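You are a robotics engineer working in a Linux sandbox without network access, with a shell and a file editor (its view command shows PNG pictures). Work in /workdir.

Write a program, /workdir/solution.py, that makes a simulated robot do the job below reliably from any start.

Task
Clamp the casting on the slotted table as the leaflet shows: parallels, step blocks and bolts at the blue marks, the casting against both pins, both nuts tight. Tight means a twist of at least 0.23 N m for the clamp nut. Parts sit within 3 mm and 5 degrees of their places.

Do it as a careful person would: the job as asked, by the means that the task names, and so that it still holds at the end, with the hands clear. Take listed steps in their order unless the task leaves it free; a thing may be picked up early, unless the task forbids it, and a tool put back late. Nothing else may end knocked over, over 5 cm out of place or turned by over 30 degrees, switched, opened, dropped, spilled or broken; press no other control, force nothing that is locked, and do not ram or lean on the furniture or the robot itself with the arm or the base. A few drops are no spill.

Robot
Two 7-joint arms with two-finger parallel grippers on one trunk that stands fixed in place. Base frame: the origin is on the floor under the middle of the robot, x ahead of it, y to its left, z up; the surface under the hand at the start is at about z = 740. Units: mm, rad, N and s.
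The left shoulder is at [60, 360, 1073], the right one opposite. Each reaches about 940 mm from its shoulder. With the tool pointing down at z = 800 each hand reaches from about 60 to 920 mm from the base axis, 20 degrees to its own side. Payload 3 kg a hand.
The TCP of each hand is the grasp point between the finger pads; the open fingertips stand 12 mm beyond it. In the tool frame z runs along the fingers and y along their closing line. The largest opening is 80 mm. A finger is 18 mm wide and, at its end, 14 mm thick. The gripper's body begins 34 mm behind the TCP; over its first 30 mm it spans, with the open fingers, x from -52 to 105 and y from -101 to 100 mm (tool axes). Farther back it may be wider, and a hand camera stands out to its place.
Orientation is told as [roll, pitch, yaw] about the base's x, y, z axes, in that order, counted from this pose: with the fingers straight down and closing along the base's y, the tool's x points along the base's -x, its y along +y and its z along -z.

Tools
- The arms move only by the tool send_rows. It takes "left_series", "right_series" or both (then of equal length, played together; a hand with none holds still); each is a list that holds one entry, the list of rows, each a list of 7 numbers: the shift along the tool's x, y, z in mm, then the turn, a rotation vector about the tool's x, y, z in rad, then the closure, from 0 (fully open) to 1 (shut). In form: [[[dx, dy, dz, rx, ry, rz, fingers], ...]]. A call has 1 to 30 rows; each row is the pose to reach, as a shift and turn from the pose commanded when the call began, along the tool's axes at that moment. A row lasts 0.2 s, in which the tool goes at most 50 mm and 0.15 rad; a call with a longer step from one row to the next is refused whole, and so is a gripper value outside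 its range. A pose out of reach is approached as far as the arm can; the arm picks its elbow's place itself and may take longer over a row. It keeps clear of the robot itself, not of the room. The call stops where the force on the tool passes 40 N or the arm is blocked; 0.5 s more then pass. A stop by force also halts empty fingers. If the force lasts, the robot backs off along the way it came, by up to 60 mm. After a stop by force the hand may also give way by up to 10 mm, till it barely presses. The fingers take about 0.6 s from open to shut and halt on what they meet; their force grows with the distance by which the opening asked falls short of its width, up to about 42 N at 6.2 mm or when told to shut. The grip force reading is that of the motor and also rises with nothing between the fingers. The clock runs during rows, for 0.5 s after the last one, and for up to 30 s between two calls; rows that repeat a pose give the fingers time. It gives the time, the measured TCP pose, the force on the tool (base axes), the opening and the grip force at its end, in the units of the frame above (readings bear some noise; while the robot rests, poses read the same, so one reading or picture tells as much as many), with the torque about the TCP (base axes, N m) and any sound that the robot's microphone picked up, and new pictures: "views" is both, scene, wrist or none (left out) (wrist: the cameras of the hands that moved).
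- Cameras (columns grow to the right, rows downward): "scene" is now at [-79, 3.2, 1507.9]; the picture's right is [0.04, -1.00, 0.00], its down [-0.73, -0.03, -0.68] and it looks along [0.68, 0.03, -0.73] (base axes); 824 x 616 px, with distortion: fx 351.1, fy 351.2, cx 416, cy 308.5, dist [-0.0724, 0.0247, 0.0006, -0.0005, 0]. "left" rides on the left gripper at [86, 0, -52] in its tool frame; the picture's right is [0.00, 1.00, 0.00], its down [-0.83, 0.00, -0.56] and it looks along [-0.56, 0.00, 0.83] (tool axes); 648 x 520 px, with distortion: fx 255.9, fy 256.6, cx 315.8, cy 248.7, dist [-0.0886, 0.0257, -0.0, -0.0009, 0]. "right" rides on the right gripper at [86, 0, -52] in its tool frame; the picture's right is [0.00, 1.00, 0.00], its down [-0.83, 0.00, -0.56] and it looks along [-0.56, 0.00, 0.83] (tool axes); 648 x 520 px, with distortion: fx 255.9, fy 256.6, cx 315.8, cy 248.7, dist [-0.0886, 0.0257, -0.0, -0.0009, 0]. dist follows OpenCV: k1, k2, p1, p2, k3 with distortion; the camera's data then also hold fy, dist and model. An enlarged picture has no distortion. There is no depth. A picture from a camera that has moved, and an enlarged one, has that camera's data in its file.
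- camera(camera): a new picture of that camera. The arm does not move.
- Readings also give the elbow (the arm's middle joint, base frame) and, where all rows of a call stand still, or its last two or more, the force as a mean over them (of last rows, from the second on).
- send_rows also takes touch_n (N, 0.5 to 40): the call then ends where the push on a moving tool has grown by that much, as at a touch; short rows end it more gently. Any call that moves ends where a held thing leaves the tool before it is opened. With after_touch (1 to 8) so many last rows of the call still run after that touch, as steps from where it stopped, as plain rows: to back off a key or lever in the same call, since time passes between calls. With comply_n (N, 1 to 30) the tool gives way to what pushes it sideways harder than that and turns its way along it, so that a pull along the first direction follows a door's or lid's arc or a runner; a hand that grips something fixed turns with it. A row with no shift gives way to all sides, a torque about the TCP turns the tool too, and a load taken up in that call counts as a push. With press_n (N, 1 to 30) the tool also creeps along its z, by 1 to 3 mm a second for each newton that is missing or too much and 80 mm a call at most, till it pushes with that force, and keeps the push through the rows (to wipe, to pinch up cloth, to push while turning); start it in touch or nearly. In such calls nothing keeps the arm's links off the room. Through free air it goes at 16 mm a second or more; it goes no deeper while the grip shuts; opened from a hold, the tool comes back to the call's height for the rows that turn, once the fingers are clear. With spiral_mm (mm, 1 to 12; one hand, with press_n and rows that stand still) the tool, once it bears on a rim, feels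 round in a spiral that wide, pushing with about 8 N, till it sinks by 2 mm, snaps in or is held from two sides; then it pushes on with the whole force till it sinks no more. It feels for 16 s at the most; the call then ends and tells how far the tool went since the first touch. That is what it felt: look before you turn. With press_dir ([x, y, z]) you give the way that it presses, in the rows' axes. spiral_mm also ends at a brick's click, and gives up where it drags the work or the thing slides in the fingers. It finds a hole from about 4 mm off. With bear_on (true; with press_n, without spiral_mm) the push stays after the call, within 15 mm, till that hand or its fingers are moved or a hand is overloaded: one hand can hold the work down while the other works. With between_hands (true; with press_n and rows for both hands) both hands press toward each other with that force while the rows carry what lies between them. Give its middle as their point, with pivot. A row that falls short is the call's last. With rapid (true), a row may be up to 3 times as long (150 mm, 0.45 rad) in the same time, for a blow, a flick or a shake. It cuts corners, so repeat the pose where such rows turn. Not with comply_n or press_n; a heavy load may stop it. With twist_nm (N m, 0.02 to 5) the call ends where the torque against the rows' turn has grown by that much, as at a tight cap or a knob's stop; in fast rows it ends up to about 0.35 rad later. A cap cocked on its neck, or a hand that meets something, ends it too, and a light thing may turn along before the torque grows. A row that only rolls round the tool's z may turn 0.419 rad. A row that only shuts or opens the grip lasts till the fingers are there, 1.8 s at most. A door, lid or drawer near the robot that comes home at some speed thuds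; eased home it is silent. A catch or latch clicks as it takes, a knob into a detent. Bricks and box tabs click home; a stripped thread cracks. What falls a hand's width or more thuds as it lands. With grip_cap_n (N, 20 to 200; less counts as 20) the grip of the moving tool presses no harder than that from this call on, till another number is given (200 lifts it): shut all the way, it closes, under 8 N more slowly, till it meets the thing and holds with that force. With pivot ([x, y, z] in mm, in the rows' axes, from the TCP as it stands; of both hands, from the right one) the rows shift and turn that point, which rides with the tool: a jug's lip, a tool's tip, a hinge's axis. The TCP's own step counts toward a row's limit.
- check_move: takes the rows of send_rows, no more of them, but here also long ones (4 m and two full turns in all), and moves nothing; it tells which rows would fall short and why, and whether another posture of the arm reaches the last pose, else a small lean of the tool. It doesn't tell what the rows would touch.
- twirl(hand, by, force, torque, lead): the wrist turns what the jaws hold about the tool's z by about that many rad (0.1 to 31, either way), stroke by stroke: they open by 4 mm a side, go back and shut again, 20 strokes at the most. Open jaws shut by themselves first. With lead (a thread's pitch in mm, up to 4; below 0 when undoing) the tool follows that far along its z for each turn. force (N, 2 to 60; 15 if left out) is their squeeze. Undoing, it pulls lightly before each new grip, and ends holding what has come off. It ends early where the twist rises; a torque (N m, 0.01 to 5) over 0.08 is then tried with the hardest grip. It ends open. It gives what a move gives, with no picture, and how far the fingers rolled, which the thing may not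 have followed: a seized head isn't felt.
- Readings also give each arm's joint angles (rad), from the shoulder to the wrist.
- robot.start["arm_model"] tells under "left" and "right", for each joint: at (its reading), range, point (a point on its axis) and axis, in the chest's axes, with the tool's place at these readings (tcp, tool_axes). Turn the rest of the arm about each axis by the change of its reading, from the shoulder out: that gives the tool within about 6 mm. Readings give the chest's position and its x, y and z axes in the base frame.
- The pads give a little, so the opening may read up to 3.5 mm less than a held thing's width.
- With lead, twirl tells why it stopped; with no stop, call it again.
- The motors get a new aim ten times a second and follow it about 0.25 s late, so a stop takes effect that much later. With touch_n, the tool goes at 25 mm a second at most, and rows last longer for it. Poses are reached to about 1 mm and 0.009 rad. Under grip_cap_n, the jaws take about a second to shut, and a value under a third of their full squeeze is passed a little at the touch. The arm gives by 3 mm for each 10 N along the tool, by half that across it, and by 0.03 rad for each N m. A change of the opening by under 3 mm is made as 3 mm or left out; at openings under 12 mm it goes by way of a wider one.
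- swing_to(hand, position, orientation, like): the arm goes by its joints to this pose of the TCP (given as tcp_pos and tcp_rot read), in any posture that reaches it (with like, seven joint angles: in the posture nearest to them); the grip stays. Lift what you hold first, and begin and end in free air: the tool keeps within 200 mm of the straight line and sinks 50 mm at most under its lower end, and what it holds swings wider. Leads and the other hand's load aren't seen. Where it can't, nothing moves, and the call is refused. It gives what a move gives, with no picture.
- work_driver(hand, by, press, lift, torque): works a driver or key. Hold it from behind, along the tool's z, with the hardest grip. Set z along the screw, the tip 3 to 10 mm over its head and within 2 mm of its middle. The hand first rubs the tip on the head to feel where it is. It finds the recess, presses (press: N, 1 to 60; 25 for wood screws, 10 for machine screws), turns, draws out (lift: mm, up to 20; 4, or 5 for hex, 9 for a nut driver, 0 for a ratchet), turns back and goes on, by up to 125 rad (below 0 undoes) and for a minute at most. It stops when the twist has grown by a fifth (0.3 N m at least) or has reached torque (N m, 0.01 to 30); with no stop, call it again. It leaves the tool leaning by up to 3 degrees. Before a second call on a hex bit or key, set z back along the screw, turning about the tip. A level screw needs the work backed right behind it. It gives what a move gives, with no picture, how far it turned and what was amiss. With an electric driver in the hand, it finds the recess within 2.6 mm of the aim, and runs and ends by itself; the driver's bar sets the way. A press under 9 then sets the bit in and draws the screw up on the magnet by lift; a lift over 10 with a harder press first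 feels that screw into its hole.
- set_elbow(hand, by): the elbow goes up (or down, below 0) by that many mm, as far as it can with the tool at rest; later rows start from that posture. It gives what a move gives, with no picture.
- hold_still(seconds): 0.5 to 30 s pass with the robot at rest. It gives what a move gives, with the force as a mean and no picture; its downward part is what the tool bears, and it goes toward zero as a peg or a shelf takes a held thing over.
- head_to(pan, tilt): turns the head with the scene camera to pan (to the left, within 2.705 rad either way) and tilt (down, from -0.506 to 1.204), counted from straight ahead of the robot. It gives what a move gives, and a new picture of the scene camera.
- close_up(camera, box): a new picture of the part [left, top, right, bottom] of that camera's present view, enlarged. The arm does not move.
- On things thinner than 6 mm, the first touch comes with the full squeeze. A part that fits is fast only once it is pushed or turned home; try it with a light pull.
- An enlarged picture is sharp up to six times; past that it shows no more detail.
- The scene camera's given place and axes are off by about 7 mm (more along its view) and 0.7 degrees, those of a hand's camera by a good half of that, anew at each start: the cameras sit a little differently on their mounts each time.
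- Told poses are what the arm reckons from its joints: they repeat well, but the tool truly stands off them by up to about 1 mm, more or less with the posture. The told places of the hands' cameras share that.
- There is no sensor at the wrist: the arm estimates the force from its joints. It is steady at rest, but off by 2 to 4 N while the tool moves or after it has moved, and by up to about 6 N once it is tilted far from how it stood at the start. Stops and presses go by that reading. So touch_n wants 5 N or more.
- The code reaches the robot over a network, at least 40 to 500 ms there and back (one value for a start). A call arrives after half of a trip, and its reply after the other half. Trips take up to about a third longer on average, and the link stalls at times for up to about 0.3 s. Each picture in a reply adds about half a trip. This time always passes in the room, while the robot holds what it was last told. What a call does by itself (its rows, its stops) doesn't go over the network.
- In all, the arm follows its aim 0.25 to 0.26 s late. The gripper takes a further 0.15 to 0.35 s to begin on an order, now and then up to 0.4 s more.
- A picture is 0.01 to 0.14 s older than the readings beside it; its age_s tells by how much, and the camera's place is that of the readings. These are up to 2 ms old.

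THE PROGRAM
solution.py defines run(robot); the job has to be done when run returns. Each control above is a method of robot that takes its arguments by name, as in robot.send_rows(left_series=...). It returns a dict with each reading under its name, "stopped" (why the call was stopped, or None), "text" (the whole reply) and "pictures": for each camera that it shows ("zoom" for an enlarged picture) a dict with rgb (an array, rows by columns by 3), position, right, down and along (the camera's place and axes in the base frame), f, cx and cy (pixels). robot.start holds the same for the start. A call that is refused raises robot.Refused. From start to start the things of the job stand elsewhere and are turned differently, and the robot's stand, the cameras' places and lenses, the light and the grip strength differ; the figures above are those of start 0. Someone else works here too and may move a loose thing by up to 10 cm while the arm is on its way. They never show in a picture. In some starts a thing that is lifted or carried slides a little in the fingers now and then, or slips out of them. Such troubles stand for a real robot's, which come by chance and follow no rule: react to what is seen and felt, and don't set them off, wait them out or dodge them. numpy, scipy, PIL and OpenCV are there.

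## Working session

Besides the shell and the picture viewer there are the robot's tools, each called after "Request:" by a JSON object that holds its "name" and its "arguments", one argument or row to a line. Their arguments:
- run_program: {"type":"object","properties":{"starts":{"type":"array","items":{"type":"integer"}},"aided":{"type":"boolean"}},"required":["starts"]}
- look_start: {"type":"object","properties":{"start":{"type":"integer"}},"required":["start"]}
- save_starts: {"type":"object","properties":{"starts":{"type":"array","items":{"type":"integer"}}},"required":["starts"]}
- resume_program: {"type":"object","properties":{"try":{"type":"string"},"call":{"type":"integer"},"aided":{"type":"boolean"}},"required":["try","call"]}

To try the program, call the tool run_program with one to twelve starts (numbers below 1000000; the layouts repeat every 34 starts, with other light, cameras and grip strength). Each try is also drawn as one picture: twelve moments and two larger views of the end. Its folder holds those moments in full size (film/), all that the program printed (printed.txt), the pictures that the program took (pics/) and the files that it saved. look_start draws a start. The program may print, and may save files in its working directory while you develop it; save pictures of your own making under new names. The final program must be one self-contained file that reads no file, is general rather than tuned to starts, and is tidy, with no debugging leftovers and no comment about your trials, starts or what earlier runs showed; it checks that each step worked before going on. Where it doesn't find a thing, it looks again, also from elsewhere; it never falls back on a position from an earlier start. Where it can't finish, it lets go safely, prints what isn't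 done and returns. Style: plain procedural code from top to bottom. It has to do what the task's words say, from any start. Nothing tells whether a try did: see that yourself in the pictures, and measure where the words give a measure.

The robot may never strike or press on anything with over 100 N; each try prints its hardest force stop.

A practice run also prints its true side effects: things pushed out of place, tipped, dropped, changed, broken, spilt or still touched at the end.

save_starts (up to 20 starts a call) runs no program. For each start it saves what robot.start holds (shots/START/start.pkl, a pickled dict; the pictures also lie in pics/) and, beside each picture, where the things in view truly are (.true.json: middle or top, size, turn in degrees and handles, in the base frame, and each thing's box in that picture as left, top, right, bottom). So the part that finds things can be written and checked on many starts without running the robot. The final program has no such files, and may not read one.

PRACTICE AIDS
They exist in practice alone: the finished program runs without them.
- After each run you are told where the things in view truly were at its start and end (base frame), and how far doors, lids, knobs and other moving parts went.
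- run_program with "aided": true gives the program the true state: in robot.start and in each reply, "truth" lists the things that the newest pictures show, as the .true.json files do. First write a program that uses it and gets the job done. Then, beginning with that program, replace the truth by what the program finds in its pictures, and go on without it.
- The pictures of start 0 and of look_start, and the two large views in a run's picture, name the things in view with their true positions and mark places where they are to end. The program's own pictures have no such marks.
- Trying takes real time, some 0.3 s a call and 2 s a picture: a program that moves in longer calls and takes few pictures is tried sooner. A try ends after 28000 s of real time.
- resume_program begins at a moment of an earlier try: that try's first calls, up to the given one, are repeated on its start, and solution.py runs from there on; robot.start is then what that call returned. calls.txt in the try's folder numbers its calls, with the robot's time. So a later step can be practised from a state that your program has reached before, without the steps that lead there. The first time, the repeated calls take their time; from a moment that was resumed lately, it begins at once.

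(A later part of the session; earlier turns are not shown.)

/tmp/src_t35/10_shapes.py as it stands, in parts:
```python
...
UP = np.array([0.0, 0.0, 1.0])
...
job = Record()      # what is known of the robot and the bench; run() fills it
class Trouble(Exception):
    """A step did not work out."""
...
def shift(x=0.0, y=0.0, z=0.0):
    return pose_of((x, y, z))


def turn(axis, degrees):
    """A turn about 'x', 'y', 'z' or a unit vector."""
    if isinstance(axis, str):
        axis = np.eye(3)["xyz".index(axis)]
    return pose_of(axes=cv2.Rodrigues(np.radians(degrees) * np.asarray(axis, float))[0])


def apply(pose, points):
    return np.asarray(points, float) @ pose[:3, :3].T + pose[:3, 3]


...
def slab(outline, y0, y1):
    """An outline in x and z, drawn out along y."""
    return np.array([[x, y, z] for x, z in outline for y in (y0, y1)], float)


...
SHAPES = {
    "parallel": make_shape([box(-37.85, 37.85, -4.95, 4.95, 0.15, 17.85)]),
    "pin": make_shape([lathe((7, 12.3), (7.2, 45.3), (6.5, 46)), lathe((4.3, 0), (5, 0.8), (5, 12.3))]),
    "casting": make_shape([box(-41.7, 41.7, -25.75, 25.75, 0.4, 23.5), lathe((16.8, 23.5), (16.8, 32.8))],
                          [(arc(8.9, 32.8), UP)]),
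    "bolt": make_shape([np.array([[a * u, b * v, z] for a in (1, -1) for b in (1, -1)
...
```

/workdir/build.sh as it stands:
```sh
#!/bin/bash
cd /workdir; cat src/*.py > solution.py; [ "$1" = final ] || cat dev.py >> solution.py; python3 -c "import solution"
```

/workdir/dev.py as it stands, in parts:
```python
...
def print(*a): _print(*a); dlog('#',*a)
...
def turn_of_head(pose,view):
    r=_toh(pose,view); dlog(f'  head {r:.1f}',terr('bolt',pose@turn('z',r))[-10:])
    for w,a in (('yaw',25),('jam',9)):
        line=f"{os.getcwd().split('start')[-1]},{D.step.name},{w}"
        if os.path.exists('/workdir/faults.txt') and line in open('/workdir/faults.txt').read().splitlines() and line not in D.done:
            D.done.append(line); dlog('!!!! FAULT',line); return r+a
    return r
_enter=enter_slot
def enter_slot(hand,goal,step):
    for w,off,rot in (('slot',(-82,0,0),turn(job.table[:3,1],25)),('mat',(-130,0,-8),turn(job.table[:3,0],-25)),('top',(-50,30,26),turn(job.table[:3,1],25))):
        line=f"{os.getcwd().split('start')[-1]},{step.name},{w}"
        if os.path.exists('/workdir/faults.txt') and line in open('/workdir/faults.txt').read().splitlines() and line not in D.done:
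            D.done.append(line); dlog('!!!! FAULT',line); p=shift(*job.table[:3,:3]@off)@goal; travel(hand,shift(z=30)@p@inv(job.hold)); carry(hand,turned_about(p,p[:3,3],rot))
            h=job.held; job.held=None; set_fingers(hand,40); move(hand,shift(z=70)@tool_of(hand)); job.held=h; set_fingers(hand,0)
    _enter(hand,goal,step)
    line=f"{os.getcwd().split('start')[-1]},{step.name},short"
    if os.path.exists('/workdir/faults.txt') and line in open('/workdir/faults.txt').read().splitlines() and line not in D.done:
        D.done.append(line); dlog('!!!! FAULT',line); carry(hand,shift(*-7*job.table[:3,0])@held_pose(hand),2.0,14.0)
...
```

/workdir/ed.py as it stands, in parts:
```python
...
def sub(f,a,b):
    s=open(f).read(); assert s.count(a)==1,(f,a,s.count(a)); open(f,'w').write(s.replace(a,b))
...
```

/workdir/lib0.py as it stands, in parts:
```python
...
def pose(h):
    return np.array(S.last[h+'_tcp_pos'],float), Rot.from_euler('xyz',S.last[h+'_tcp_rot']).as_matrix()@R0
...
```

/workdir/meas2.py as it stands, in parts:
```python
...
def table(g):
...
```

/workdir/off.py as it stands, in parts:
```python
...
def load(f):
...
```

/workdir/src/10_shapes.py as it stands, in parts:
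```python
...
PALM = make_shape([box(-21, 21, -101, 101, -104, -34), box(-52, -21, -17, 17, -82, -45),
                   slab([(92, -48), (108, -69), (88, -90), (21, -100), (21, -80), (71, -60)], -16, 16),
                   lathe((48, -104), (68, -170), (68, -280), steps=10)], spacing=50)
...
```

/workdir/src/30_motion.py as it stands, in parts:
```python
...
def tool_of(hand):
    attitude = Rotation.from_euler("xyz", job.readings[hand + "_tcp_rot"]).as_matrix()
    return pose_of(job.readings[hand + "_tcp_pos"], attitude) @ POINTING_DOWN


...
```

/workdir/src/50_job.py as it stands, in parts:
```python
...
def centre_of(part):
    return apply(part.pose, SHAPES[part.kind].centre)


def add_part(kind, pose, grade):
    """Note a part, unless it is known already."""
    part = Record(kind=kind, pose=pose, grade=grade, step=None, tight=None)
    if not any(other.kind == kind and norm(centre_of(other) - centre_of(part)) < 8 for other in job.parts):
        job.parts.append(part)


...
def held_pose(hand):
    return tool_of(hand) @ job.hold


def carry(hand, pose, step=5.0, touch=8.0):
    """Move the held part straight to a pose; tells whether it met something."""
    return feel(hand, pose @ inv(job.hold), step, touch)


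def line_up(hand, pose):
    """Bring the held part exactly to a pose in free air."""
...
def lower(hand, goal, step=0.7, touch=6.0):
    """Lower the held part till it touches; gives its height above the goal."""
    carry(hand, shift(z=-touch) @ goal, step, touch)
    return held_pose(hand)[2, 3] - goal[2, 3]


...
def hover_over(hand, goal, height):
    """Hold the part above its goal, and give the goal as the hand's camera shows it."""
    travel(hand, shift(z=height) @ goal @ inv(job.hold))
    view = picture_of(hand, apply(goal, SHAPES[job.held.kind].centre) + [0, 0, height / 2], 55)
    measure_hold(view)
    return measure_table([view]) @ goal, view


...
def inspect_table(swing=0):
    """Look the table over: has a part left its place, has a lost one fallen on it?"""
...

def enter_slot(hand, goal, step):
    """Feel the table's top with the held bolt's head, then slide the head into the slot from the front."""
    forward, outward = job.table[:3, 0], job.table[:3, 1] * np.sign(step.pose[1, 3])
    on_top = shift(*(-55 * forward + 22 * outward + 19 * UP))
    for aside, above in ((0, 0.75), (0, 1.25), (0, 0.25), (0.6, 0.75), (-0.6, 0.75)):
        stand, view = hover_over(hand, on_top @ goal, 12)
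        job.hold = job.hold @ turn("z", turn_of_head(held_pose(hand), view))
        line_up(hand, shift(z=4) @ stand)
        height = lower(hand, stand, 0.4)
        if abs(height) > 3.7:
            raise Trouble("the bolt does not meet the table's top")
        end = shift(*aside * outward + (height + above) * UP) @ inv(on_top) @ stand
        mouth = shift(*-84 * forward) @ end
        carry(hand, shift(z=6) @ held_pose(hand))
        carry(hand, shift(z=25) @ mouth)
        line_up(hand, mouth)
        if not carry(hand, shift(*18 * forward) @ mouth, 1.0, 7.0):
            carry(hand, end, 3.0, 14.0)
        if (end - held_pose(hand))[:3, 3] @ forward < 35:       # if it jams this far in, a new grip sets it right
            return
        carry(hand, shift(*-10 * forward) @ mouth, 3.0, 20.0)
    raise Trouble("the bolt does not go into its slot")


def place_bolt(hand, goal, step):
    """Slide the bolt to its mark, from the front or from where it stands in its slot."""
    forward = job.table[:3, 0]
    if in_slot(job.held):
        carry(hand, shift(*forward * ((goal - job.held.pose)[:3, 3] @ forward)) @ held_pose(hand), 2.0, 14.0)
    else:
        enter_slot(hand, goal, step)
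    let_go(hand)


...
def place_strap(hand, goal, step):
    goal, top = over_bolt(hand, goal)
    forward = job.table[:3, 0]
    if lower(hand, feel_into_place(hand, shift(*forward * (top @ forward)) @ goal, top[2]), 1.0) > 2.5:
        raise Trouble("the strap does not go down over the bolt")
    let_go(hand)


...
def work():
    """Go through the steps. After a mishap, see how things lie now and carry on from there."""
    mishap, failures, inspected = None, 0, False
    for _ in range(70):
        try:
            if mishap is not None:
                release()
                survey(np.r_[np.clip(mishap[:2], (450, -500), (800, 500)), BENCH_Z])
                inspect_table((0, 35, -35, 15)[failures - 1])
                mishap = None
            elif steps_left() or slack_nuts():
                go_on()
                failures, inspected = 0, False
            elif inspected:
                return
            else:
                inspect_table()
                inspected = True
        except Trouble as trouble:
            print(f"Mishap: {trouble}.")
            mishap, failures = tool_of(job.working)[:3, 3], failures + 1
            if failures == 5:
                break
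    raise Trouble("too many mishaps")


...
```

```bash
cd /workdir && cat src/25_find.py
```

```text
# ---------------------------------------------------------------- finding things

def match_on_level(view, evidence, z, outlines, yaws, middle, reach, against):
    """Find a flat pattern in an image of evidence; gives its pose and how well it matches."""
    cell = 2.0
    half = int(max(norm(outline, axis=1).max() for outline in outlines) / cell) + 10
    count = int(reach / cell) + half
    x, y = np.mgrid[-count:count + 1, -count:count + 1] * cell + np.asarray(middle)[:2, None, None]
    level = sample(evidence.astype(np.float32), project(view, np.dstack([x, y, np.full_like(x, z)])))
    level = cv2.GaussianBlur(level, (0, 0), 1.0)
    best = None, 0.0
    for yaw in yaws:
        pattern = np.zeros((2 * half + 1, 2 * half + 1), np.uint8)
        for outline in outlines:
            cv2.fillConvexPoly(pattern, np.int32((apply(turn("z", yaw), outline)[:, 1::-1] / cell + half) * 8), 1, 8, 3)
        rim = grown(pattern, 8) - pattern
        weights = np.float32(pattern / pattern.sum() - against * (rim / rim.sum()))
        _, score, _, (column, row) = cv2.minMaxLoc(cv2.matchTemplate(level, weights, cv2.TM_CCORR))
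        if score > best[1]:
            best = shift(x[row + half, 0], y[0, column + half], z) @ turn("z", yaw), score
    return best


def table_from_marks(view):
    tint = view.blueness - view.warmth
    return match_on_level(view, ramp(tint - np.median(tint), 0.45, 0.65), BENCH_Z + 32,
                          [rectangle(*mark, 0) for mark in BLUE_MARKS], np.arange(-60, 60.1, 1.5), (650, 0), 300, 0.7)


def learn_mat_colour(views):
    """The green mat's colour as each camera sees it, from the views of the table."""
    for hand in HANDS:
        colours = np.vstack([np.c_[view.warmth[around], view.blueness[around]] for view in views if view.hand == hand
                             for around in [grown(silhouette(view, [(TABLE, job.table)]), 8) == 0]])
        greenest = np.percentile(colours[:, 0], 20)
        job.mat_colour[hand] = np.median(colours[abs(colours[:, 0] - greenest) < 0.07], 0)


def off_mat(view):
    return ramp(view.warmth - job.mat_colour[view.hand][0], 0.07, 0.15)


def find_tray(side, views):
    """The wooden tray on one side of the table, unless it is seen to be where it was."""
    view, leeway = views[0], (8, 8, 0.3, 0.05, 0.05, 3)
    if side in job.trays and fit_shape(TRAY_BOARD, job.trays[side], views, (2, 1.5), leeway)[1] > 0.25:
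        return
    wood = ramp(view.warmth - job.mat_colour[view.hand][0], 0.2, 0.33)
    tray, score = match_on_level(view, wood, BENCH_Z + 12, [rectangle(-140, 140, -110, 110, 0)],
                                 np.arange(-45, 45.1, 2), job.table[:3, 3] + [0, 290 * HANDS[side], 0], 130, 0.7)
    if score > 0.4:
        tray, share = fit_shape(TRAY_BOARD, tray, views, (8, 5, 3, 2, 1.5), leeway)
        if share > 0.3:
            job.trays[side] = tray


def find_leaflet(view):
    """The leaflet that stands behind the table, from the line on which its paper meets the mat."""
    paper = off_mat(view) * ramp(view.blueness - job.mat_colour[view.hand][1], -0.22, -0.12)
    leaflet, score = match_on_level(view, paper, BENCH_Z, [rectangle(0, 30, -218, 218, 0)], np.arange(-45, 45.1, 2),
                                    job.table[:3, 3] + [230, 0, 0], 130, 0.7)
    if score > 0.4:
        job.leaflet = leaflet


def furniture():
    """What stands on the bench besides the parts, as (shape, pose) pairs."""
    things = [(TABLE, job.table), (LEAFLET, job.leaflet)] + [(TRAYS[side], pose) for side, pose in job.trays.items()]
    return [(shape, pose) for shape, pose in things if pose is not None]


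def known_edges(view):
    """The pixels on the edges of the table and of the parts that are in their places."""
    mask = np.zeros(view.size[::-1], np.uint8)
    things = table_and_parts(*loose_parts())
    for shape, pose in things:
        columns, rows = np.int32(visible_edges(shape, pose, view, in_the_way(view, things))[1].T)
        mask[rows, columns] = 1
    return mask


def mark_foreground(view):
    """Add to a view where it shows something other than mat and tray, and the features used in searching."""
    if hasattr(view, "foreground"):
        return
    scale = pixels_per_mm(view, onto_level(view, view.size / 2, BENCH_Z + 15))
    trays = silhouette(view, [(TRAYS[side], pose) for side, pose in job.trays.items()])
    table = silhouette(view, [(TABLE, job.table)])
    blind = grown(silhouette(view, hand_in_view(view)), 6 + 0.03 * view.f)
    wood = (trays > table) & (blind == 0) & (view.warmth > job.mat_colour[view.hand][0] + 0.27)
    if wood.sum() > 8000:
        job.wood_colour[view.hand] = np.median(view.warmth[wood]), np.median(view.blueness[wood])
    warmth, blueness = job.wood_colour.get(view.hand, job.mat_colour[view.hand] + [0.38, -0.22])
    greyness = view.blueness - blueness - 1.5 * (view.warmth - warmth)
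    small = cv2.resize(view.light, None, fx=0.25 / scale, fy=0.25 / scale, interpolation=cv2.INTER_AREA)
    around = cv2.blur(cv2.morphologyEx(small, cv2.MORPH_CLOSE, np.ones((17, 17))), (5, 5))
    view.shade = view.light - cv2.resize(around, tuple(view.size))
    view.brass = ramp(-greyness, 0.2, 0.35)
    dark = ramp(-view.shade, 0.75, 1.05)
    on_wood, on_mat = np.maximum.reduce([ramp(greyness, 0.17, 0.3), view.brass, dark]), np.maximum(off_mat(view), dark)
    either = grown(trays, 1 + scale) > grown(trays, -1 - scale)
    foreground = np.where(either, np.minimum(on_mat, on_wood), np.where(trays, on_wood, on_mat))
    tops = silhouette(view, [(TRAY_BOARD, pose @ np.diag([1, 1, 0, 1])) for pose in job.trays.values()])
    view.known = (grown(table, 1 + scale) == 0) & (blind == 0)
    view.known &= (grown(np.uint8(trays > tops), 1) == 0) | (view.brass > 0.5)
    if job.leaflet is not None:
        view.known &= silhouette(view, [(LEAFLET, job.leaflet)]) == 0
    pixels = np.dstack(np.meshgrid(*map(np.arange, view.size)))
    view.known &= (job.bench[cells_of(onto_level(view, pixels, BENCH_Z))] | trays) > 0
    view.foreground = np.float32(foreground * view.known)

    spread = 1.6 * scale
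    known = cv2.GaussianBlur(np.float32(view.known), (0, 0), spread)
    smooth = cv2.GaussianBlur(view.foreground, (0, 0), spread) / np.maximum(known, 0.05)
    falls = [-cv2.Sobel(smooth, cv2.CV_32F, *order) * known * spread * 2.5 / 8 for order in ((1, 0), (0, 1))]
    fresh = 1 - grown(known_edges(view), 2 * scale)
    ridges = [ridge * fresh for ridge in ridges_of(view, scale, 1.3)]
    view.features = np.float32(np.dstack(falls + ridges)).reshape(-1, 4)


def note_bench(views):
    """Widen the map of the bench by the mat that these views show."""
    for view in views:
        mat = (off_mat(view) < 0.3) & (abs(view.blueness - job.mat_colour[view.hand][1]) < 0.1)
        _, labels, stats, _ = cv2.connectedComponentsWithStats(cv2.erode(np.uint8(mat), np.ones((5, 5))))
        rows, columns = np.nonzero((labels > 0) & (stats[labels, cv2.CC_STAT_AREA] > 5000))
        seen = onto_level(view, np.c_[columns, rows][::7], BENCH_Z)[:, :2]
        job.bench[cells_of(seen[norm(seen - job.table[:2, 3], axis=1) < 800])] = 1
    cv2.fillConvexPoly(job.bench, cv2.convexHull(cv2.findNonZero(job.bench)), 1)


def resting_ways(kind, lean=0):
    """The attitudes, coarsely spaced, in which a part may lie, or lean on something by so many degrees."""
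    faces, period = {
        "parallel": ([("x", 0), ("x", 90)], 180),
        "casting": ([("x", 0), ("x", 90), ("x", 180), ("y", 90)], 180),
        "block": ([("x", 0), ("x", 90), ("x", -90), ("y", 90), ("y", -131)], 360),
        "strap": ([("x", 0), ("x", 180), ("x", 90), ("x", -90), ("y", 20), ("y", -20)], 360),
        "pin": ([("x", 0), ("x", 180), ("x", 90)], 360),
        "bolt": ([("x", 0), ("x", 93)], 360),
        "washer": ([("x", 0), ("x", 30), ("x", 90)], 360),
        "nut": ([("x", tilt) for tilt in range(0, 181, 30)], 360),
    }[kind]
    tips = [turn(axis, angle) for axis in "xy" for angle in (lean, -lean)] if lean else [np.eye(4)]
    ways = []
    for axis, tilt in faces:
        yaws = np.arange(0, period, 30 if kind in ("nut", "washer") else 12)
        if kind in ROUND and tilt in (0, 180):
            yaws = yaws[:7] if kind == "bolt" else yaws[:1]
        ways += [turn("z", yaw) @ tip @ turn(axis, tilt) for yaw in yaws for tip in tips]
    return ways


def floor_under(points):
    """The height of the bench, or of the tray on it, under each point."""
    floor = np.full(len(points), BENCH_Z)
    for tray in job.trays.values():
        floor[np.all(abs(apply(inv(tray), points)[:, :2]) < (136, 106), 1)] = tray[2, 3]
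    return floor


def best_spot(shape, attitude, views, spots, levels):
    """Among spots for its middle and levels to rest on, where a part in this attitude matches the views best."""
    rise = -apply(attitude, shape.corners - shape.centre)[:, 2].min()
    places = np.array([np.c_[spots, np.full(len(spots), level + rise)] for level in levels]).reshape(-1, 3)
    middle = places.mean(0)
    pose = shift(*middle) @ attitude @ shift(*-shape.centre)
    scores = np.where(places[:, 2] - rise < floor_under(places) - 3, -10.0, 0.0)
    for view in views:
        seen, pixels, _, across, outline = visible_edges(shape, pose, view)
        if outline.sum() < 8:
            continue
        keep = slice(None, None, 1 + len(seen) // 70)
        lengths, pixels, across, outline = shape.lengths[seen][keep], pixels[keep], across[keep], outline[keep]
        rim, ridge = lengths * outline / max(lengths @ outline, 1), 0.6 * lengths / lengths.sum()
        weights = np.c_[across * rim[:, None], doubled(across) * ridge[:, None]]
        at = np.rint((project(view, places) - project(view, middle))[:, None] + pixels).astype(int)
        at = np.clip(at[..., 1], 0, view.size[1] - 1) * view.size[0] + np.clip(at[..., 0], 0, view.size[0] - 1)
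        scores += view.features.take(at, axis=0).reshape(len(places), -1) @ np.float32(weights).ravel()
    best = scores.argmax()
    return scores[best] / len(views), shift(*places[best] - middle) @ pose


def likeness(kind, pose, views, others=()):
    """How well a part's outline and colour agree with the foreground of the views, from 0 to 1."""
    shape, fills, rims, colours = SHAPES[kind], [], [], []
    for view in views:
        scale = pixels_per_mm(view, pose[:3, 3])
        body = silhouette(view, [(shape, pose)])
        free = view.known & (grown(silhouette(view, others), scale) == 0)
        inside = (grown(body, -0.8 * scale) > 0) & free
        rim = (grown(body, 1 + 4 * scale) > grown(body, 1 + scale)) & free
        if inside.sum() > 20 and rim.sum() > 20:
            fills.append(view.foreground[inside].mean())
            rims.append(view.foreground[rim].mean())
            colours.append((view.brass[inside].mean(), np.median(view.shade[inside])))
    if not fills:
        return 0.85 if on_table(pose[:3, 3], 40) else 0.4
    brass, shade = np.mean(colours, 0)
    if kind == "nut":
        colour = ramp(brass, 0.1, 0.4)
    elif kind == "block":
        colour = ramp(-shade, 0.2, 0.5)
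    elif kind in ("strap", "bolt"):
        colour = ramp(-brass, -0.5, -0.2)
    else:
        colour = ramp(-brass, -0.5, -0.2) * ramp(shade, -0.9, -0.6)
    return ramp(np.mean(fills), 0.3, 0.75) * (1 - 0.8 * np.mean(rims)) * colour


def resting_levels(kind, spots):
    """The heights on which a part may rest at these spots: mat, tray and holders, or the table and what is on it."""
    levels = []
    if not on_table(spots).all():
        levels += [0, 12] + [20] * (kind in ("strap", "washer"))
    if on_table(spots).mean() > 0.3:
        levels += [32, 50, 74, 87] + {"pin": [20], "bolt": [9, 13], "strap": [83], "nut": [99]}.get(kind, [])
    return BENCH_Z + np.array(levels)


def settled(kind, pose, view):
    """A pose rid of small errors of sight: level if it nearly is, and down on what it nearly rests on."""
    shape = SHAPES[kind]
    centre = apply(pose, shape.centre)
    upmost = max(np.vstack([pose[:3, :3].T, -pose[:3, :3].T]), key=lambda axis: axis[2])
    if angle_between(upmost, UP) < 4 and (kind != "bolt" or pose[2, 2] > 0.9):
        pose = turned_about(pose, centre, aligning(upmost, UP))
    drop = min(resting_levels(kind, centre[None]) + 0.1 - apply(pose, shape.corners)[:, 2].min(), key=abs)
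    sight = centre - view.camera[:3, 3]
    return shift(*sight * drop / sight[2]) @ pose if abs(drop) < 3.5 else pose


def fit_part(kind, pose, views, others):
    """Fit a part from a first guess; gives its pose and a grade. It cannot lie sunk into the bench or a tray."""
    shape = SHAPES[kind]
    pose, share = fit_shape(shape, pose, views, (3, 2.5, 2, 1.5, 1), others=among(others))
    corners = apply(pose, shape.corners)
    sunk = np.max(floor_under(corners) - corners[:, 2])
    return pose, share * likeness(kind, pose, views, others) * (1 - ramp(sunk, 2.5, 6))


def search_ways(kind, ways, views, spots, others, guesses, faintest):
    """The best pose of a part near one of these attitudes with its middle over one of the spots, and its grade."""
    shape, levels, guesses = SHAPES[kind], resting_levels(kind, spots), list(guesses)
    trials = [best_spot(shape, way, views, spots, levels) for way in ways]
    trials.sort(key=lambda trial: -trial[0])
    nudges = [np.eye(4), turn("z", 6), turn("z", -6)]
    nudges += [turn("z", yaw) @ turn("x", 13) @ turn("z", -yaw) for yaw in range(0, 360, 60)]
    nearby = np.mgrid[-3:3.1:1.5, -3:3.1:1.5].reshape(2, -1).T
    for score, pose in trials[:4]:
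        if score > max(faintest, 0.75 * trials[0][0]):
            middle, attitude = apply(pose, shape.centre), pose_of(axes=pose[:3, :3])
            foot = apply(pose, shape.corners)[:, 2].min()
            feet = sorted({*levels, *np.clip(foot + np.array([-8, -4, 4]), BENCH_Z, None)})
            nudged = [best_spot(shape, nudge @ attitude, views, middle[:2] + nearby, feet) for nudge in nudges]
            guesses.append(max(nudged, key=lambda trial: trial[0])[1])
    if not guesses:
        return trials[0][1], 0.0
    results = [fit_part(kind, guess, views, others) for guess in guesses + [trials[0][1]]]
    pose, grade = max(results, key=lambda result: result[1])
    if grade < 0.4:
        return pose, grade
    if kind in WAISTS:
        results.append(fit_part(kind, pose @ turned_about(np.eye(4), WAISTS[kind] * UP, turn("x", 180)), views, others))
    # Of two poses that fit, the one that accounts for more edges is the likelier.
    return max(results, key=lambda result: (result[1] - 0.35) * sum(
        shape.lengths[visible_edges(shape, result[0], view)[0]].sum() for view in views))


def search_part(kind, views, spots, others, guesses=(), faintest=0.2):
    """The best pose of a part over the spots, and its grade; it lies flat unless leaning fits clearly better."""
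    flat = search_ways(kind, resting_ways(kind), views, spots, others, guesses, faintest)
    if 0.2 < flat[1] < 0.65:
        leaning = search_ways(kind, resting_ways(kind, 30), views, spots, others, (), faintest)
        if leaning[1] > flat[1] + 0.1:
            return leaning
    return flat


def unexplained_patches(views, things):
    """Patches of the bench, as lists of spots, over which all views show something other than these things."""
    cell = 3.0
    x, y = np.mgrid[300:1050:cell, job.table[1, 3] - 630:job.table[1, 3] + 630:cell]
    filled = np.zeros(x.shape, np.uint8)
    rests = [view.foreground * (1 - grown(silhouette(view, things), 1.5)) for view in views]
    for z in BENCH_Z + np.array([4, 10, 16, 23, 30]):
        pixels = [project(view, np.dstack([x, y, np.full_like(x, z)])) for view in views]
        filled |= np.min([sample(rest, at) for rest, at in zip(rests, pixels)], 0) > 0.55
    count, labels = cv2.connectedComponents(cv2.morphologyEx(filled, cv2.MORPH_OPEN, np.ones((2, 2)), anchor=(0, 0)))
    patches = []
    for label in range(1, count):
        patch = np.uint8(labels == label)
        if 8 <= patch.sum() < 2500:
            inside = grown(cv2.morphologyEx(patch, cv2.MORPH_CLOSE, np.ones((5, 5))), 1) > 0
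            patches.append(np.c_[x[inside], y[inside]])
    return patches


def find_parts(views, wanted, known):
    """Explain what the views show by parts of the wanted kinds; gives (kind, pose, grade) triples."""
    for view in views:
        mark_foreground(view)
    wanted, known, found, tried = list(wanted), list(known), [], set()
    for _ in range(3):
        offers = []
        for spots in unexplained_patches(views, known):
            if spots.tobytes() in tried:
                continue
            tried.add(spots.tobytes())
            spots = spots[::1 + len(spots) // 500]
            area = 9 * len(spots)
            kinds = [kind for kind in FOOTPRINTS if kind in wanted and min(FOOTPRINTS[kind], 2160) < area]
            for kind in sorted(kinds, key=lambda kind: abs(np.log(2 * FOOTPRINTS[kind] / area))):
                offers.append((kind, *search_part(kind, views, spots, known)))
                if offers[-1][2] > 0.8:
                    break
        for kind, pose, grade in sorted(offers, key=lambda offer: -offer[2]):
            if grade > 0.4 and kind in wanted and not any(overlap((SHAPES[kind], pose), thing) for thing in known):
                wanted.remove(kind)
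                known.append((SHAPES[kind], pose))
                found.append((kind, pose, grade))
        if not offers or not wanted:
            break
    return found


def find_on_table(kind, views):
    """The table has the colour of the parts, so on it they are found by their edges alone; gives a pose or None."""
    known, tile = table_and_parts(), np.mgrid[-24:24.1:3, -24:24.1:3, 0:1].reshape(3, -1).T
    offers = [search_part(kind, views, apply(job.table, tile + [x, y, 0])[:, :2], known, faintest=0.08)
              for x in (-48, 0, 48) for y in (-96, -48, 0, 48, 96)]
    solids = [(shape, pose) for shape, pose in known if shape is not SHAPES["bolt"]]
    offers = [(pose, grade) for pose, grade in offers
              if grade > 0.55 and not any(overlap((SHAPES[kind], pose), thing) for thing in solids)]
    guesses = [step.pose for step in steps_left() if step.kind == kind]
    if kind == "bolt":      # it may stand anywhere in a slot, or lie in it with its head sticking out
        guesses += [shift(x, y, -19) for x in range(-70, 71, 4) for y in (-60, 60)]
        guesses += [turn("z", yaw) @ shift(x, y, -14) @ turn("y", 90)
                    for yaw in (0, 180) for x in range(-107, -76, 5) for y in (-60, 0, 60)]
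    offers += [fit_part(kind, job.table @ guess, views, known) for guess in guesses]
    return max((offer for offer in offers if offer[1] > 0.45), key=lambda offer: offer[1], default=None)


def overlap(first, second):
    """Whether two (shape, pose) pairs claim the same space."""
    for (shape, pose), (other, other_pose) in ((first, second), (second, first)):
        points = apply(inv(other_pose) @ pose, shape.centre + 0.9 * (shape.points - shape.centre))
        inside = np.any([(points @ faces[:, :3].T + faces[:, 3]).max(1) < -1 for faces in other.planes], 0)
        if inside.mean() > 0.06:
            return True
    return False
```

```bash
cd /workdir && cat > t40.py <<'E'
import glob,re,collections
c=collections.Counter()
for f in sorted(glob.glob('runs/0[23]*_start*/dev.txt')):
    if int(f[5:8])<24: continue
    t=open(f).read()
    for blk in re.split(r'==== STEP ',t)[1:]:
        if 'bolt' not in blk[:12]: continue
        blk=blk.split('== survey')[0]
        n=len(re.findall(r'\]   head',blk))
        if n==0: continue
        fault='FAULT' in blk
        res=re.findall(r'sits v\d+ \w+ bolt (\w+) (.*)',blk)
        mis=re.findall('Mishap: (.*)',blk)
        c[(n,fault,res[0][0] if res else mis[0] if mis else '?')]+=1
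        if n>1 or (res and res[0][0]=='False'): 
            print(f,n,fault,res[:1],mis[:1])
            if n>1 and not fault: print('\n'.join('      '+l[:170] for l in blk.splitlines() if re.search('hold|head|lower|plan',l)))
print(c)
E
python3 t40.py
```

```text
runs/024_start39/dev.txt 2 True [('False', '0.84 [-1.8  0.5 -0. ] 0.2 true [-1.7  0.8  0.5] -4 tilt 0')] ['the right bolt does not sit in its place.']
runs/024_start81/dev.txt 2 True [('True', '0.83 [-0.3 -0.6 -0. ] 0.2 true [-0.4  0.4  0.5] 0 tilt 0')] []
runs/025_start34/dev.txt 1 False [('False', '0.84 [-4.3 -0.2  0. ] 0.3 true [-3.6  0.1  0.5] -3 tilt 0')] ['the right bolt does not sit in its place.']
runs/025_start49/dev.txt 1 False [('False', '0.85 [1.3 0.4 0. ] 0.2 true [ 0.7 -0.3  0.5] -2 tilt 0')] ['the right bolt does not sit in its place.']
runs/026_start51/dev.txt 1 False [('False', '0.83 [1.4 0.3 0. ] 0.3 true [0.5 0.1 0.5] 0 tilt 0')] ['the right bolt does not sit in its place.']
runs/026_start53/dev.txt 1 False [('False', '0.83 [-2.6 -0.4  0. ] 0.2 true [-2.6 -0.4  0.5] 1 tilt 0')] ['the right bolt does not sit in its place.']
runs/029_start54/dev.txt 1 False [('False', '0.82 [-2.  -0.5  0. ] 0.2 true [-2.4 -0.4  0.5] 0 tilt 0')] ['the left bolt does not sit in its place.']
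runs/029_start55/dev.txt 3 False [] ['the bolt slipped out.']
      [197 297s] plan bolt 3.7s left cost 5.1 w 10 open 22 at [ 0.   0.  80.5] lean 0/0
      [207 308s]   hold v43 1.1s 0.87 moved [-1.8  0.5  2.4] [ 0.6  0.3 -0.1] err [-1.1  0.9 -1.9] tilt 0.5/0 dyaw -1.9
      [207 308s]   head 0.9  dyaw -1.0
      [213 317s]   lower 0.7
      [224 345s]   hold v44 1.0s 0.78 moved [0.4 0.  0.4] [ 0.1  0.1 -0.1] err [-0.2  0.9 -2.3] tilt 0.2/3 dyaw -6.2
      [224 345s]   head 5.0  dyaw -1.2
      [230 355s]   lower 0.8
      [242 378s]   hold v45 1.6s 0.79 moved [-0.   0.5 -0.4] [-0.1 -7.6 -0.1] err [-2.   0.8 -2.1] tilt 7.7/8 dyaw -7.4
      [242 378s]   head 6.3  dyaw -1.0
      [246 388s]   lower 1.1
runs/029_start55/dev.txt 2 False [] ['the bolt met something.']
      [307 566s] plan bolt 5.1s left cost 8.1 w 10 open 22 at [ 0.   0.  80.5] lean 0/0
      [317 580s]   hold v60 1.0s 0.82 moved [-10.3   0.3   0. ] [0.3 0.1 0.1] err [ 2.2 -1.9  0. ] tilt 0.1/8 dyaw 0.9
      [317 580s]   head -2.4  dyaw -1.6
      [323 588s]   lower 3.5
      [337 622s]   hold v61 0.9s 0.82 moved [19.  -0.2  7.8] [ 0.3 13.6 -0.1] err [ 1.  -0.3 -2.1] tilt 13.4/9 dyaw -1.4
      [337 622s]   head 1.4  dyaw -0.0
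      [343 636s]   lower 1.6
      [352 655s]   lower 164.2
runs/029_start55/dev.txt 1 False [('False', '0.85 [-2.6 -0.1  0. ] 0.4 true [-3.3  0.   0.5] 5 tilt 0')] ['the right bolt does not sit in its place.']
runs/029_start57/dev.txt 1 False [('False', '0.83 [-1.4  0.6  0. ] 0.2 true [-1.6  0.1  0.5] 0 tilt 0')] ['the left bolt does not sit in its place.']
runs/032_start108/dev.txt 2 False [('False', '0.43 [ 1.  -0.5  1.9] 0.3 true [ -2.3  -5.9 -18.5] 11 tilt 95')] ['the right bolt does not sit in its place.']
      [242 566s] plan bolt 3.5s right cost 5.1 w 10 open 22 at [ 0.   0.  80.5] lean 0/0
      [252 581s]   hold v52 1.3s 0.87 moved [ 0.  -0.5  0.2] [ 0.1  0.3 -0.1] err [-0.3 -0.2  0.8] tilt 0.4/0 dyaw -0.4
      [252 581s]   head 0.8 0 dyaw 0.4
      [256 594s]   lower 1.0
      [266 620s]   hold v53 1.9s 0.83 moved [3.  0.7 2.3] [-0.5  0.5  0. ] err [-1.3 -0.8 -1.7] tilt 0.8/4 dyaw 0.3
      [266 620s]   head -0.6  dyaw -0.3
      [272 630s]   lower -1.0
runs/032_start108/dev.txt 1 False [('False', '0.88 [ 1.4 -0.3  0.1] 0.2 true [1.5 0.  0.5] 0 tilt 0')] ['the right bolt does not sit in its place.']
runs/032_start86/dev.txt 1 False [('False', '0.86 [-1.2 -0.4  0. ] 0.2 true [-1.1 -1.   0.5] -1 tilt 0')] ['the left bolt does not sit in its place.']
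Counter({(1, False, 'True'): 89, (1, False, 'False'): 9, (1, True, 'the bolt met something.'): 2, (2, True, 'False'): 1, (1, False, "the bolt does not meet the table's top."): 1, (2, True, 'True'): 1, (3, False, 'the bolt slipped out.'): 1, (2, False, 'the bolt met something.'): 1, (2, False, 'False'): 1})
```

```bash
cd /workdir && grep -l BACK runs/*/dev.txt; grep -h BACK $(grep -l BACK runs/*/dev.txt | head -1) | cut -c1-200 | head -44; python3 - <<'E'
import json,glob
f=sorted(glob.glob('/workdir/shots/0/pics/*.true.json'))
d=json.load(open(f[-1])); 
for t in (d if isinstance(d,list) else d.get('things',d)): 
    if 'bolt' in str(t): print(t)
E
```

```text
runs/027_start71/dev.txt
runs/027_start72/dev.txt
[584 1079s] BACK open -0.0 0.11 [('bolt', -96.0), ('strap', -90.0), ('washer', -37.0), ('nut', -63.0)]
[586 1083s] BACK shut -0.0 0.11 [('bolt', -96.0), ('strap', -90.0), ('washer', -37.0), ('nut', -63.0)]
[588 1087s] BACK -2 -1.5 -0.17 [('bolt', -96.0), ('strap', -90.0), ('washer', -37.0), ('nut', -62.0)]
[590 1092s] BACK -4 -4.2 -0.05 [('bolt', -96.0), ('strap', -90.0), ('washer', -36.0), ('nut', -62.0)]
[592 1097s] BACK -6 -6.1 -0.02 [('bolt', -96.0), ('strap', -90.0), ('washer', -36.0), ('nut', -62.0)]
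[594 1101s] BACK -8 -8.0 -0.05 [('bolt', -96.0), ('strap', -90.0), ('washer', -36.0), ('nut', -62.0)]
[596 1106s] BACK -10 -9.8 -0.21 [('bolt', -96.0), ('strap', -90.0), ('washer', -36.0), ('nut', -62.0)]
[598 1111s] BACK -14 -13.5 -0.4 [('bolt', -96.0), ('strap', -90.0), ('washer', -36.0), ('nut', -61.0)]
[600 1118s] BACK -20 -20.1 -0.45 [('bolt', -95.0), ('strap', -90.0), ('washer', -36.0), ('nut', -55.0)]
[602 1124s] BACK -14 -15.4 0.26 [('bolt', -96.0), ('strap', -90.0), ('washer', -36.0), ('nut', -55.0)]
[604 1129s] BACK -10 -10.1 0.56 [('bolt', -96.0), ('strap', -90.0), ('washer', -36.0), ('nut', -56.0)]
[606 1133s] BACK -6 -5.9 0.4 [('bolt', -96.0), ('strap', -90.0), ('washer', -36.0), ('nut', -57.0)]
[608 1138s] BACK -2 -1.9 0.37 [('bolt', -96.0), ('strap', -90.0), ('washer', -37.0), ('nut', -57.0)]
[610 1144s] BACK 2 2.4 0.18 [('bolt', -96.0), ('strap', -90.0), ('washer', -37.0), ('nut', -57.0)]
[612 1150s] BACK 6 6.0 0.19 [('bolt', -96.0), ('strap', -90.0), ('washer', -37.0), ('nut', -57.0)]
[614 1155s] BACK 12 12.1 0.08 [('bolt', -96.0), ('strap', -90.0), ('washer', -37.0), ('nut', -57.0)]
[616 1161s] BACK 20 18.9 0.55 [('bolt', -96.0), ('strap', -91.0), ('washer', -37.0), ('nut', -58.0)]
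[618 1168s] BACK 40 41.1 0.14 [('bolt', -96.0), ('strap', -91.0), ('washer', -37.0), ('nut', -59.0)]
[620 1174s] BACK open 41.3 0.11 [('bolt', -96.0), ('strap', -91.0), ('washer', -37.0), ('nut', -58.0)]
[762 1551s] BACK open 0.1 0.07 [('bolt', -96.0), ('strap', 89.0), ('washer', -66.0), ('nut', 18.0)]
[764 1554s] BACK shut 0.4 -0.06 [('bolt', -96.0), ('strap', 89.0), ('washer', -66.0), ('nut', 18.0)]
[766 1559s] BACK -2 -1.2 -0.68 [('bolt', -96.0), ('strap', 89.0), ('washer', -66.0), ('nut', 19.0)]
[768 1565s] BACK -4 -3.6 -0.79 [('bolt', -96.0), ('strap', 89.0), ('washer', -66.0), ('nut', 20.0)]
[770 1570s] BACK -6 -6.1 -0.64 [('bolt', -96.0), ('strap', 89.0), ('washer', -65.0), ('nut', 22.0)]
[772 1576s] BACK -8 -8.5 -0.68 [('bolt', -95.0), ('strap', 89.0), ('washer', -65.0), ('nut', 23.0)]
[774 1581s] BACK -10 -9.8 -0.46 [('bolt', -95.0), ('strap', 89.0), ('washer', -65.0), ('nut', 24.0)]
[776 1586s] BACK -14 -13.7 -0.47 [('bolt', -95.0), ('strap', 90.0), ('washer', -64.0), ('nut', 25.0)]
[778 1591s] BACK -20 -20.2 -0.41 [('bolt', -95.0), ('strap', 90.0), ('washer', -64.0), ('nut', 26.0)]
[780 1599s] BACK -14 -15.5 0.0 [('bolt', -95.0), ('strap', 90.0), ('washer', -64.0), ('nut', 26.0)]
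[782 1606s] BACK -10 -9.3 -0.05 [('bolt', -95.0), ('strap', 90.0), ('washer', -64.0), ('nut', 26.0)]
[784 1612s] BACK -6 -6.6 -0.03 [('bolt', -95.0), ('strap', 90.0), ('washer', -64.0), ('nut', 26.0)]
[786 1618s] BACK -2 -2.2 0.23 [('bolt', -95.0), ('strap', 90.0), ('washer', -64.0), ('nut', 25.0)]
[788 1624s] BACK 2 2.0 0.36 [('bolt', -95.0), ('strap', 89.0), ('washer', -64.0), ('nut', 23.0)]
[790 1630s] BACK 6 6.0 0.32 [('bolt', -95.0), ('strap', 89.0), ('washer', -65.0), ('nut', 23.0)]
[792 1635s] BACK 12 12.3 0.23 [('bolt', -95.0), ('strap', 89.0), ('washer', -65.0), ('nut', 22.0)]
[794 1640s] BACK 20 20.2 0.0 [('bolt', -96.0), ('strap', 89.0), ('washer', -65.0), ('nut', 22.0)]
[796 1646s] BACK 40 39.7 0.14 [('bolt', -96.0), ('strap', 89.0), ('washer', -65.0), ('nut', 22.0)]
[798 1652s] BACK open 39.8 -0.18 [('bolt', -96.0), ('strap', 89.0), ('washer', -65.0), ('nut', 22.0)]
{'name': 'tee bolt', 'centre': [557.0, 392.0, 796.0], 'size': [18.0, 18.0, 87.0], 'yaw': -97.0, 'tilt': 0, 'foot_top_z': [752.0, 839.0], 'box': [284, 297, 297, 322]}
{'name': 'tee bolt', 'centre': [551.0, -241.0, 796.0], 'size': [18.0, 18.0, 87.0], 'yaw': -90.0, 'tilt': 0, 'foot_top_z': [752.0, 839.0], 'box': [511, 308, 522, 332]}
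```

```bash
cd /workdir && cp -r src src_bak32 && cat ed.py && python3 - <<'E'
from ed import *
sub(S,'slab([(92, -48), (108, -69), (88, -90), (21, -100), (21, -80), (71, -60)], -16, 16)','slab([(96, -45), (113, -67), (90, -92), (21, -100), (21, -80), (71, -60)], -16, 16)')
sub(F,'''    return max((offer for offer in offers if offer[1] > 0.45), key=lambda offer: offer[1], default=None)
''','''    offers = [(pose, grade) for pose, grade in offers if grade > 0.45 and not is_known(kind, pose)]
    return max(offers, key=lambda offer: offer[1], default=None)
''')
sub(J,'''def add_part(kind, pose, grade):
    """Note a part, unless it is known already."""
    part = Record(kind=kind, pose=pose, grade=grade, step=None, tight=None)
    if not any(other.kind == kind and norm(centre_of(other) - centre_of(part)) < 8 for other in job.parts):
        job.parts.append(part)
''','''def is_known(kind, pose):
    return any(part.kind == kind and norm(centre_of(part) - apply(pose, SHAPES[kind].centre)) < 8 for part in job.parts)


def add_part(kind, pose, grade):
    if not is_known(kind, pose):
        job.parts.append(Record(kind=kind, pose=pose, grade=grade, step=None, tight=None))
''')
a=open(J).read()
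i=a.index('def enter_slot'); j=a.index('def place_bolt')
a=a[:i]+'''def enter_slot(hand, goal, step):
    """Feel the table's top with the held bolt's head, then slide the head into the slot from the front.

    A bolt that catches at the mouth tilts in the fingers, so another try takes a new grip, and another height.
    """
    forward, outward = job.table[:3, 0], job.table[:3, 1] * np.sign(step.pose[1, 3])
    on_top = shift(*(-55 * forward + 22 * outward + 19 * UP))
    stand, view = hover_over(hand, on_top @ goal, 12)
    job.hold = job.hold @ turn("z", turn_of_head(held_pose(hand), view))
    line_up(hand, shift(z=4) @ stand)
    height = lower(hand, stand, 0.4)
    if abs(height) > 3.7:
        raise Trouble("the bolt does not meet the table's top")
    end = shift(z=height + (0.75, 0.75, 1.25, 0.25)[job.failures % 4]) @ inv(on_top) @ stand
    mouth = shift(*-84 * forward) @ end
    carry(hand, shift(z=6) @ held_pose(hand))
    carry(hand, shift(z=25) @ mouth)
    line_up(hand, mouth)
    if not carry(hand, shift(*18 * forward) @ mouth, 1.0, 7.0):
        carry(hand, end, 3.0, 14.0)
    if (end - held_pose(hand))[:3, 3] @ forward > 35:       # farther in, it can be let go where it is
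        carry(hand, shift(*-10 * forward) @ mouth, 3.0, 20.0)
        raise Trouble("the bolt does not go into its slot")


'''+a[j:]
open(J,'w').write(a)
sub(J,'mishap, failures, inspected = None, 0, False','mishap, job.failures, inspected = None, 0, False')
sub(J,'inspect_table((0, 35, -35, 15)[failures - 1])','inspect_table((15, 0, 35, -35)[job.failures % 4])')
sub(J,'failures, inspected = 0, False','job.failures, inspected = 0, False')
sub(J,'''mishap, failures = tool_of(job.working)[:3, 3], failures + 1
            if failures == 5:''','''mishap, job.failures = tool_of(job.working)[:3, 3], job.failures + 1
            if job.failures == 7:''')
E
grep -n "failures" src/*.py dev.py; grep -n -B14 -A12 "Mishap" runs/032_start103/dev.txt | cut -c1-200
```

```text
import re
def sub(f,a,b):
    s=open(f).read(); assert s.count(a)==1,(f,a,s.count(a)); open(f,'w').write(s.replace(a,b))
def func(f,name,new):
    s=open(f).read(); m=re.search(r'^def '+name+r'\(.*?(?=^\n\n|\Z)',s,re.S|re.M); assert m,name
    open(f,'w').write(s[:m.start()]+new.strip('\n')+'\n'+s[m.end():] if new else s[:m.start()]+s[m.end()+2:])
S,V,F,M,P,J=['/workdir/src/'+n+'.py' for n in '10_shapes 20_vision 25_find 30_motion 40_plan 50_job'.split()]
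D='/workdir/dev.py'
src/50_job.py:434:    end = shift(z=height + (0.75, 0.75, 1.25, 0.25)[job.failures % 4]) @ inv(on_top) @ stand
src/50_job.py:652:    mishap, job.failures, inspected = None, 0, False
src/50_job.py:658:                inspect_table((15, 0, 35, -35)[job.failures % 4])
src/50_job.py:662:                job.failures, inspected = 0, False
src/50_job.py:670:            mishap, job.failures = tool_of(job.working)[:3, 3], job.failures + 1
src/50_job.py:671:            if job.failures == 7:
1-[40 52s] leaflet (array([246.,  16., -32.]), np.float64(-3.0000000000000004), np.float64(10.119477192341508))
2-[40 52s] == survey [ 568.7 -200.6  742. ] 0
3-[46 203s] stock v15 143.9s parallel0.91 pin0.86 washer0.86 parallel0.80 nut0.80 block0.78 strap0.78 bolt0.74 washer0.45 
4-[46 203s] == survey [568.7 399.4 742. ] 0
5-[54 294s] stock v17 70.3s casting0.88 washer0.87 pin0.86 strap0.78 block0.75 bolt0.68 nut0.48 
6-[54 294s] ==== STEP back parallel
7-[62 312s] stock v19 1.3s parallel0.76 | parallel err [-0.6 -0.4  3. ] tilt 13.1/15 dyaw -0.7
8-[63 315s] plan parallel 2.8s right cost 5.3 w 10 open 22 at [ 0.7  0.  16.5] lean 10/5
9-[66 319s]   pick_up v21 parallel 0.85 err [-0.3  0.3  2.7] tilt 13.5/15 dyaw -0.2
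10-[66 319s]   pick_up v21 parallel 0.79 err [-0.5  0.6  2.5] tilt 13.8/15 dyaw -0.2
11-[71 325s] STOP send_rows stopped in row 9 (right hand): the held thing left the tool; the commanded pose is now the measured one
12:[72 326s] # Mishap: the parallel slipped.
13-[73 328s] == survey [ 754.8 -290.8  740. ]
14-[79 335s] stock v22 1.1s washer0.84 parallel0.90 nut0.80 block0.80 strap0.75 parallel0.88 
15-[79 335s] == inspect
16-[85 345s] stock v24 1.2s washer0.74 block0.87 
17-[85 365s]   on table nut 21s None
18-[85 365s] ==== STEP back parallel
19-[93 381s] stock v26 1.0s parallel0.80 | parallel err [ 0.5  0.9 -0.3] tilt 13.4/14 dyaw 0.3
20-[94 384s] plan parallel 3.0s right cost 7.1 w 10 open 22 at [ 0.8  0.  18. ] lean 11/5
21-[97 387s]   pick_up v28 parallel 0.91 err [-0.1  0.3  0.1] tilt 13.1/14 dyaw 0.7
22-[97 387s]   pick_up v28 parallel 0.91 err [-0.1  0.3  0.1] tilt 13.1/14 dyaw 0.7
23-[104 403s]   hold v29 0.7s 0.88 moved [ 0.5 -0.3  0.5] [-0.   1.   0.1] err [-0.2  0.3  0.2] tilt 0.8/1 dyaw -0.4
24-[104 403s]   measure_table v29 table 0.96 err [-0.2  0.1  0. ] tilt 0.1/0 dyaw 0.1
--
105-[346 809s]   hold v69 2.4s 0.90 moved [-0.5  0.3  0.4] [-0.1  0.4 -0.1] err [-0.2 -1.9  0.3] tilt 0.5/0 dyaw 0.1
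106-[346 809s]   measure_table v69 table 0.91 err [-0.  -1.4 -0. ] tilt 0.1/0 dyaw 0.1
107-[351 816s]   lower 0.5
108-[354 819s]   measure_table v70 table 0.91 err [ 0.4 -1.2 -0.5] tilt 0.1/0 dyaw 0.1
109-[354 819s]   sits v70 left step block True 0.88 [-0.2 -0.4 -0. ] 0.4 true [-1.  -0.2  0. ] 0 tilt 0
110-[354 819s] ==== STEP left strap
111-[362 829s] stock v71 3.4s strap0.81 | strap err [ 0.2 -0.4  0.5] tilt 0.0/0 dyaw -0.4
112-[363 831s] plan strap 2.1s left cost 6.8 w 26 open 38 at [-5.6  0.   9.3] lean 10/10
113-[366 834s]   pick_up v73 strap 0.90 err [-0.2 -0.4  0.3] tilt 0.2/0 dyaw -0.4
114-[366 834s]   pick_up v73 strap 0.89 err [-0.2 -0.4  0.3] tilt 0.2/0 dyaw -0.4
115-[374 847s]   hold v74 1.5s 0.72 moved [ 0.4 -0.2  1.2] [ 0.1 -1.1 -0.2] err [-0.7 -0.6  2.6] tilt 0.8/3 dyaw 0.6
116-[374 847s]   measure_table v74 table 0.90 err [ 0.2 -1.2 -0.3] tilt 0.1/0 dyaw 0.1
117-[374 847s]   over_bolt v74 bolt 0.71 err [ 0.7 -0.5 -0.7] tilt 0.1/0 dyaw 2.1
118-[381 866s]   lower 2.6
119:[381 866s] # Mishap: the strap does not go down over the bolt.
120-[386 880s]   lower 168.2
121-[388 882s] == survey [573.8 159.9 740. ]
122-[394 890s] stock v75 1.8s washer0.72 nut0.87 strap0.75 washer0.85 strap0.82 
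123-[394 890s] == inspect
124-[400 898s]   measure_table v78 table 0.86 err [-0.3 -0.9 -0.5] tilt 0.3/0 dyaw 0.1
125-[400 899s]   sits v77 right step block True 0.86 [-0.2  0.2 -0.2] 0.1 true [-0.4 -0.3  0. ] 0 tilt 0
126-[400 899s]   measure_table v78 table 0.86 err [-0.3 -0.9 -0.5] tilt 0.3/0 dyaw 0.1
127-[400 899s]   sits v77 right bolt True 0.84 [ 0.3 -0.2 -0. ] 0.1 true [ 0.6 -0.   0.5] 0 tilt 0
128-[400 899s]   measure_table v78 table 0.86 err [-0.3 -0.9 -0.5] tilt 0.3/0 dyaw 0.1
129-[400 900s]   sits v77 casting True 0.83 [ 1.6  0.8 -0.1] 0.1 true [ 1.2  0.8 -0.6] 0 tilt 0
130-[400 901s]   measure_table v78 table 0.86 err [-0.3 -0.9 -0.5] tilt 0.3/0 dyaw 0.1
131-[400 901s]   sits v77 left step block True 0.85 [ 0.  -0.1 -0. ] 0.4 true [-1.  -0.2  0. ] 0 tilt 0
```

```bash
cd /workdir && python3 - <<'E'
from ed import *
sub(J,'@ goal, top[2]), 1.0) > 2.5:','@ goal, top[2]), 1.0) > 3.8:')
E
printf '109,left bolt,yaw\n110,right bolt,jam\n' > faults.txt; ./build.sh; nproc; free -m
```

```text
2
               total        used        free      shared  buff/cache   available
Mem:            3984         431        3111          13         712        3553
Swap:              0           0           0
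```

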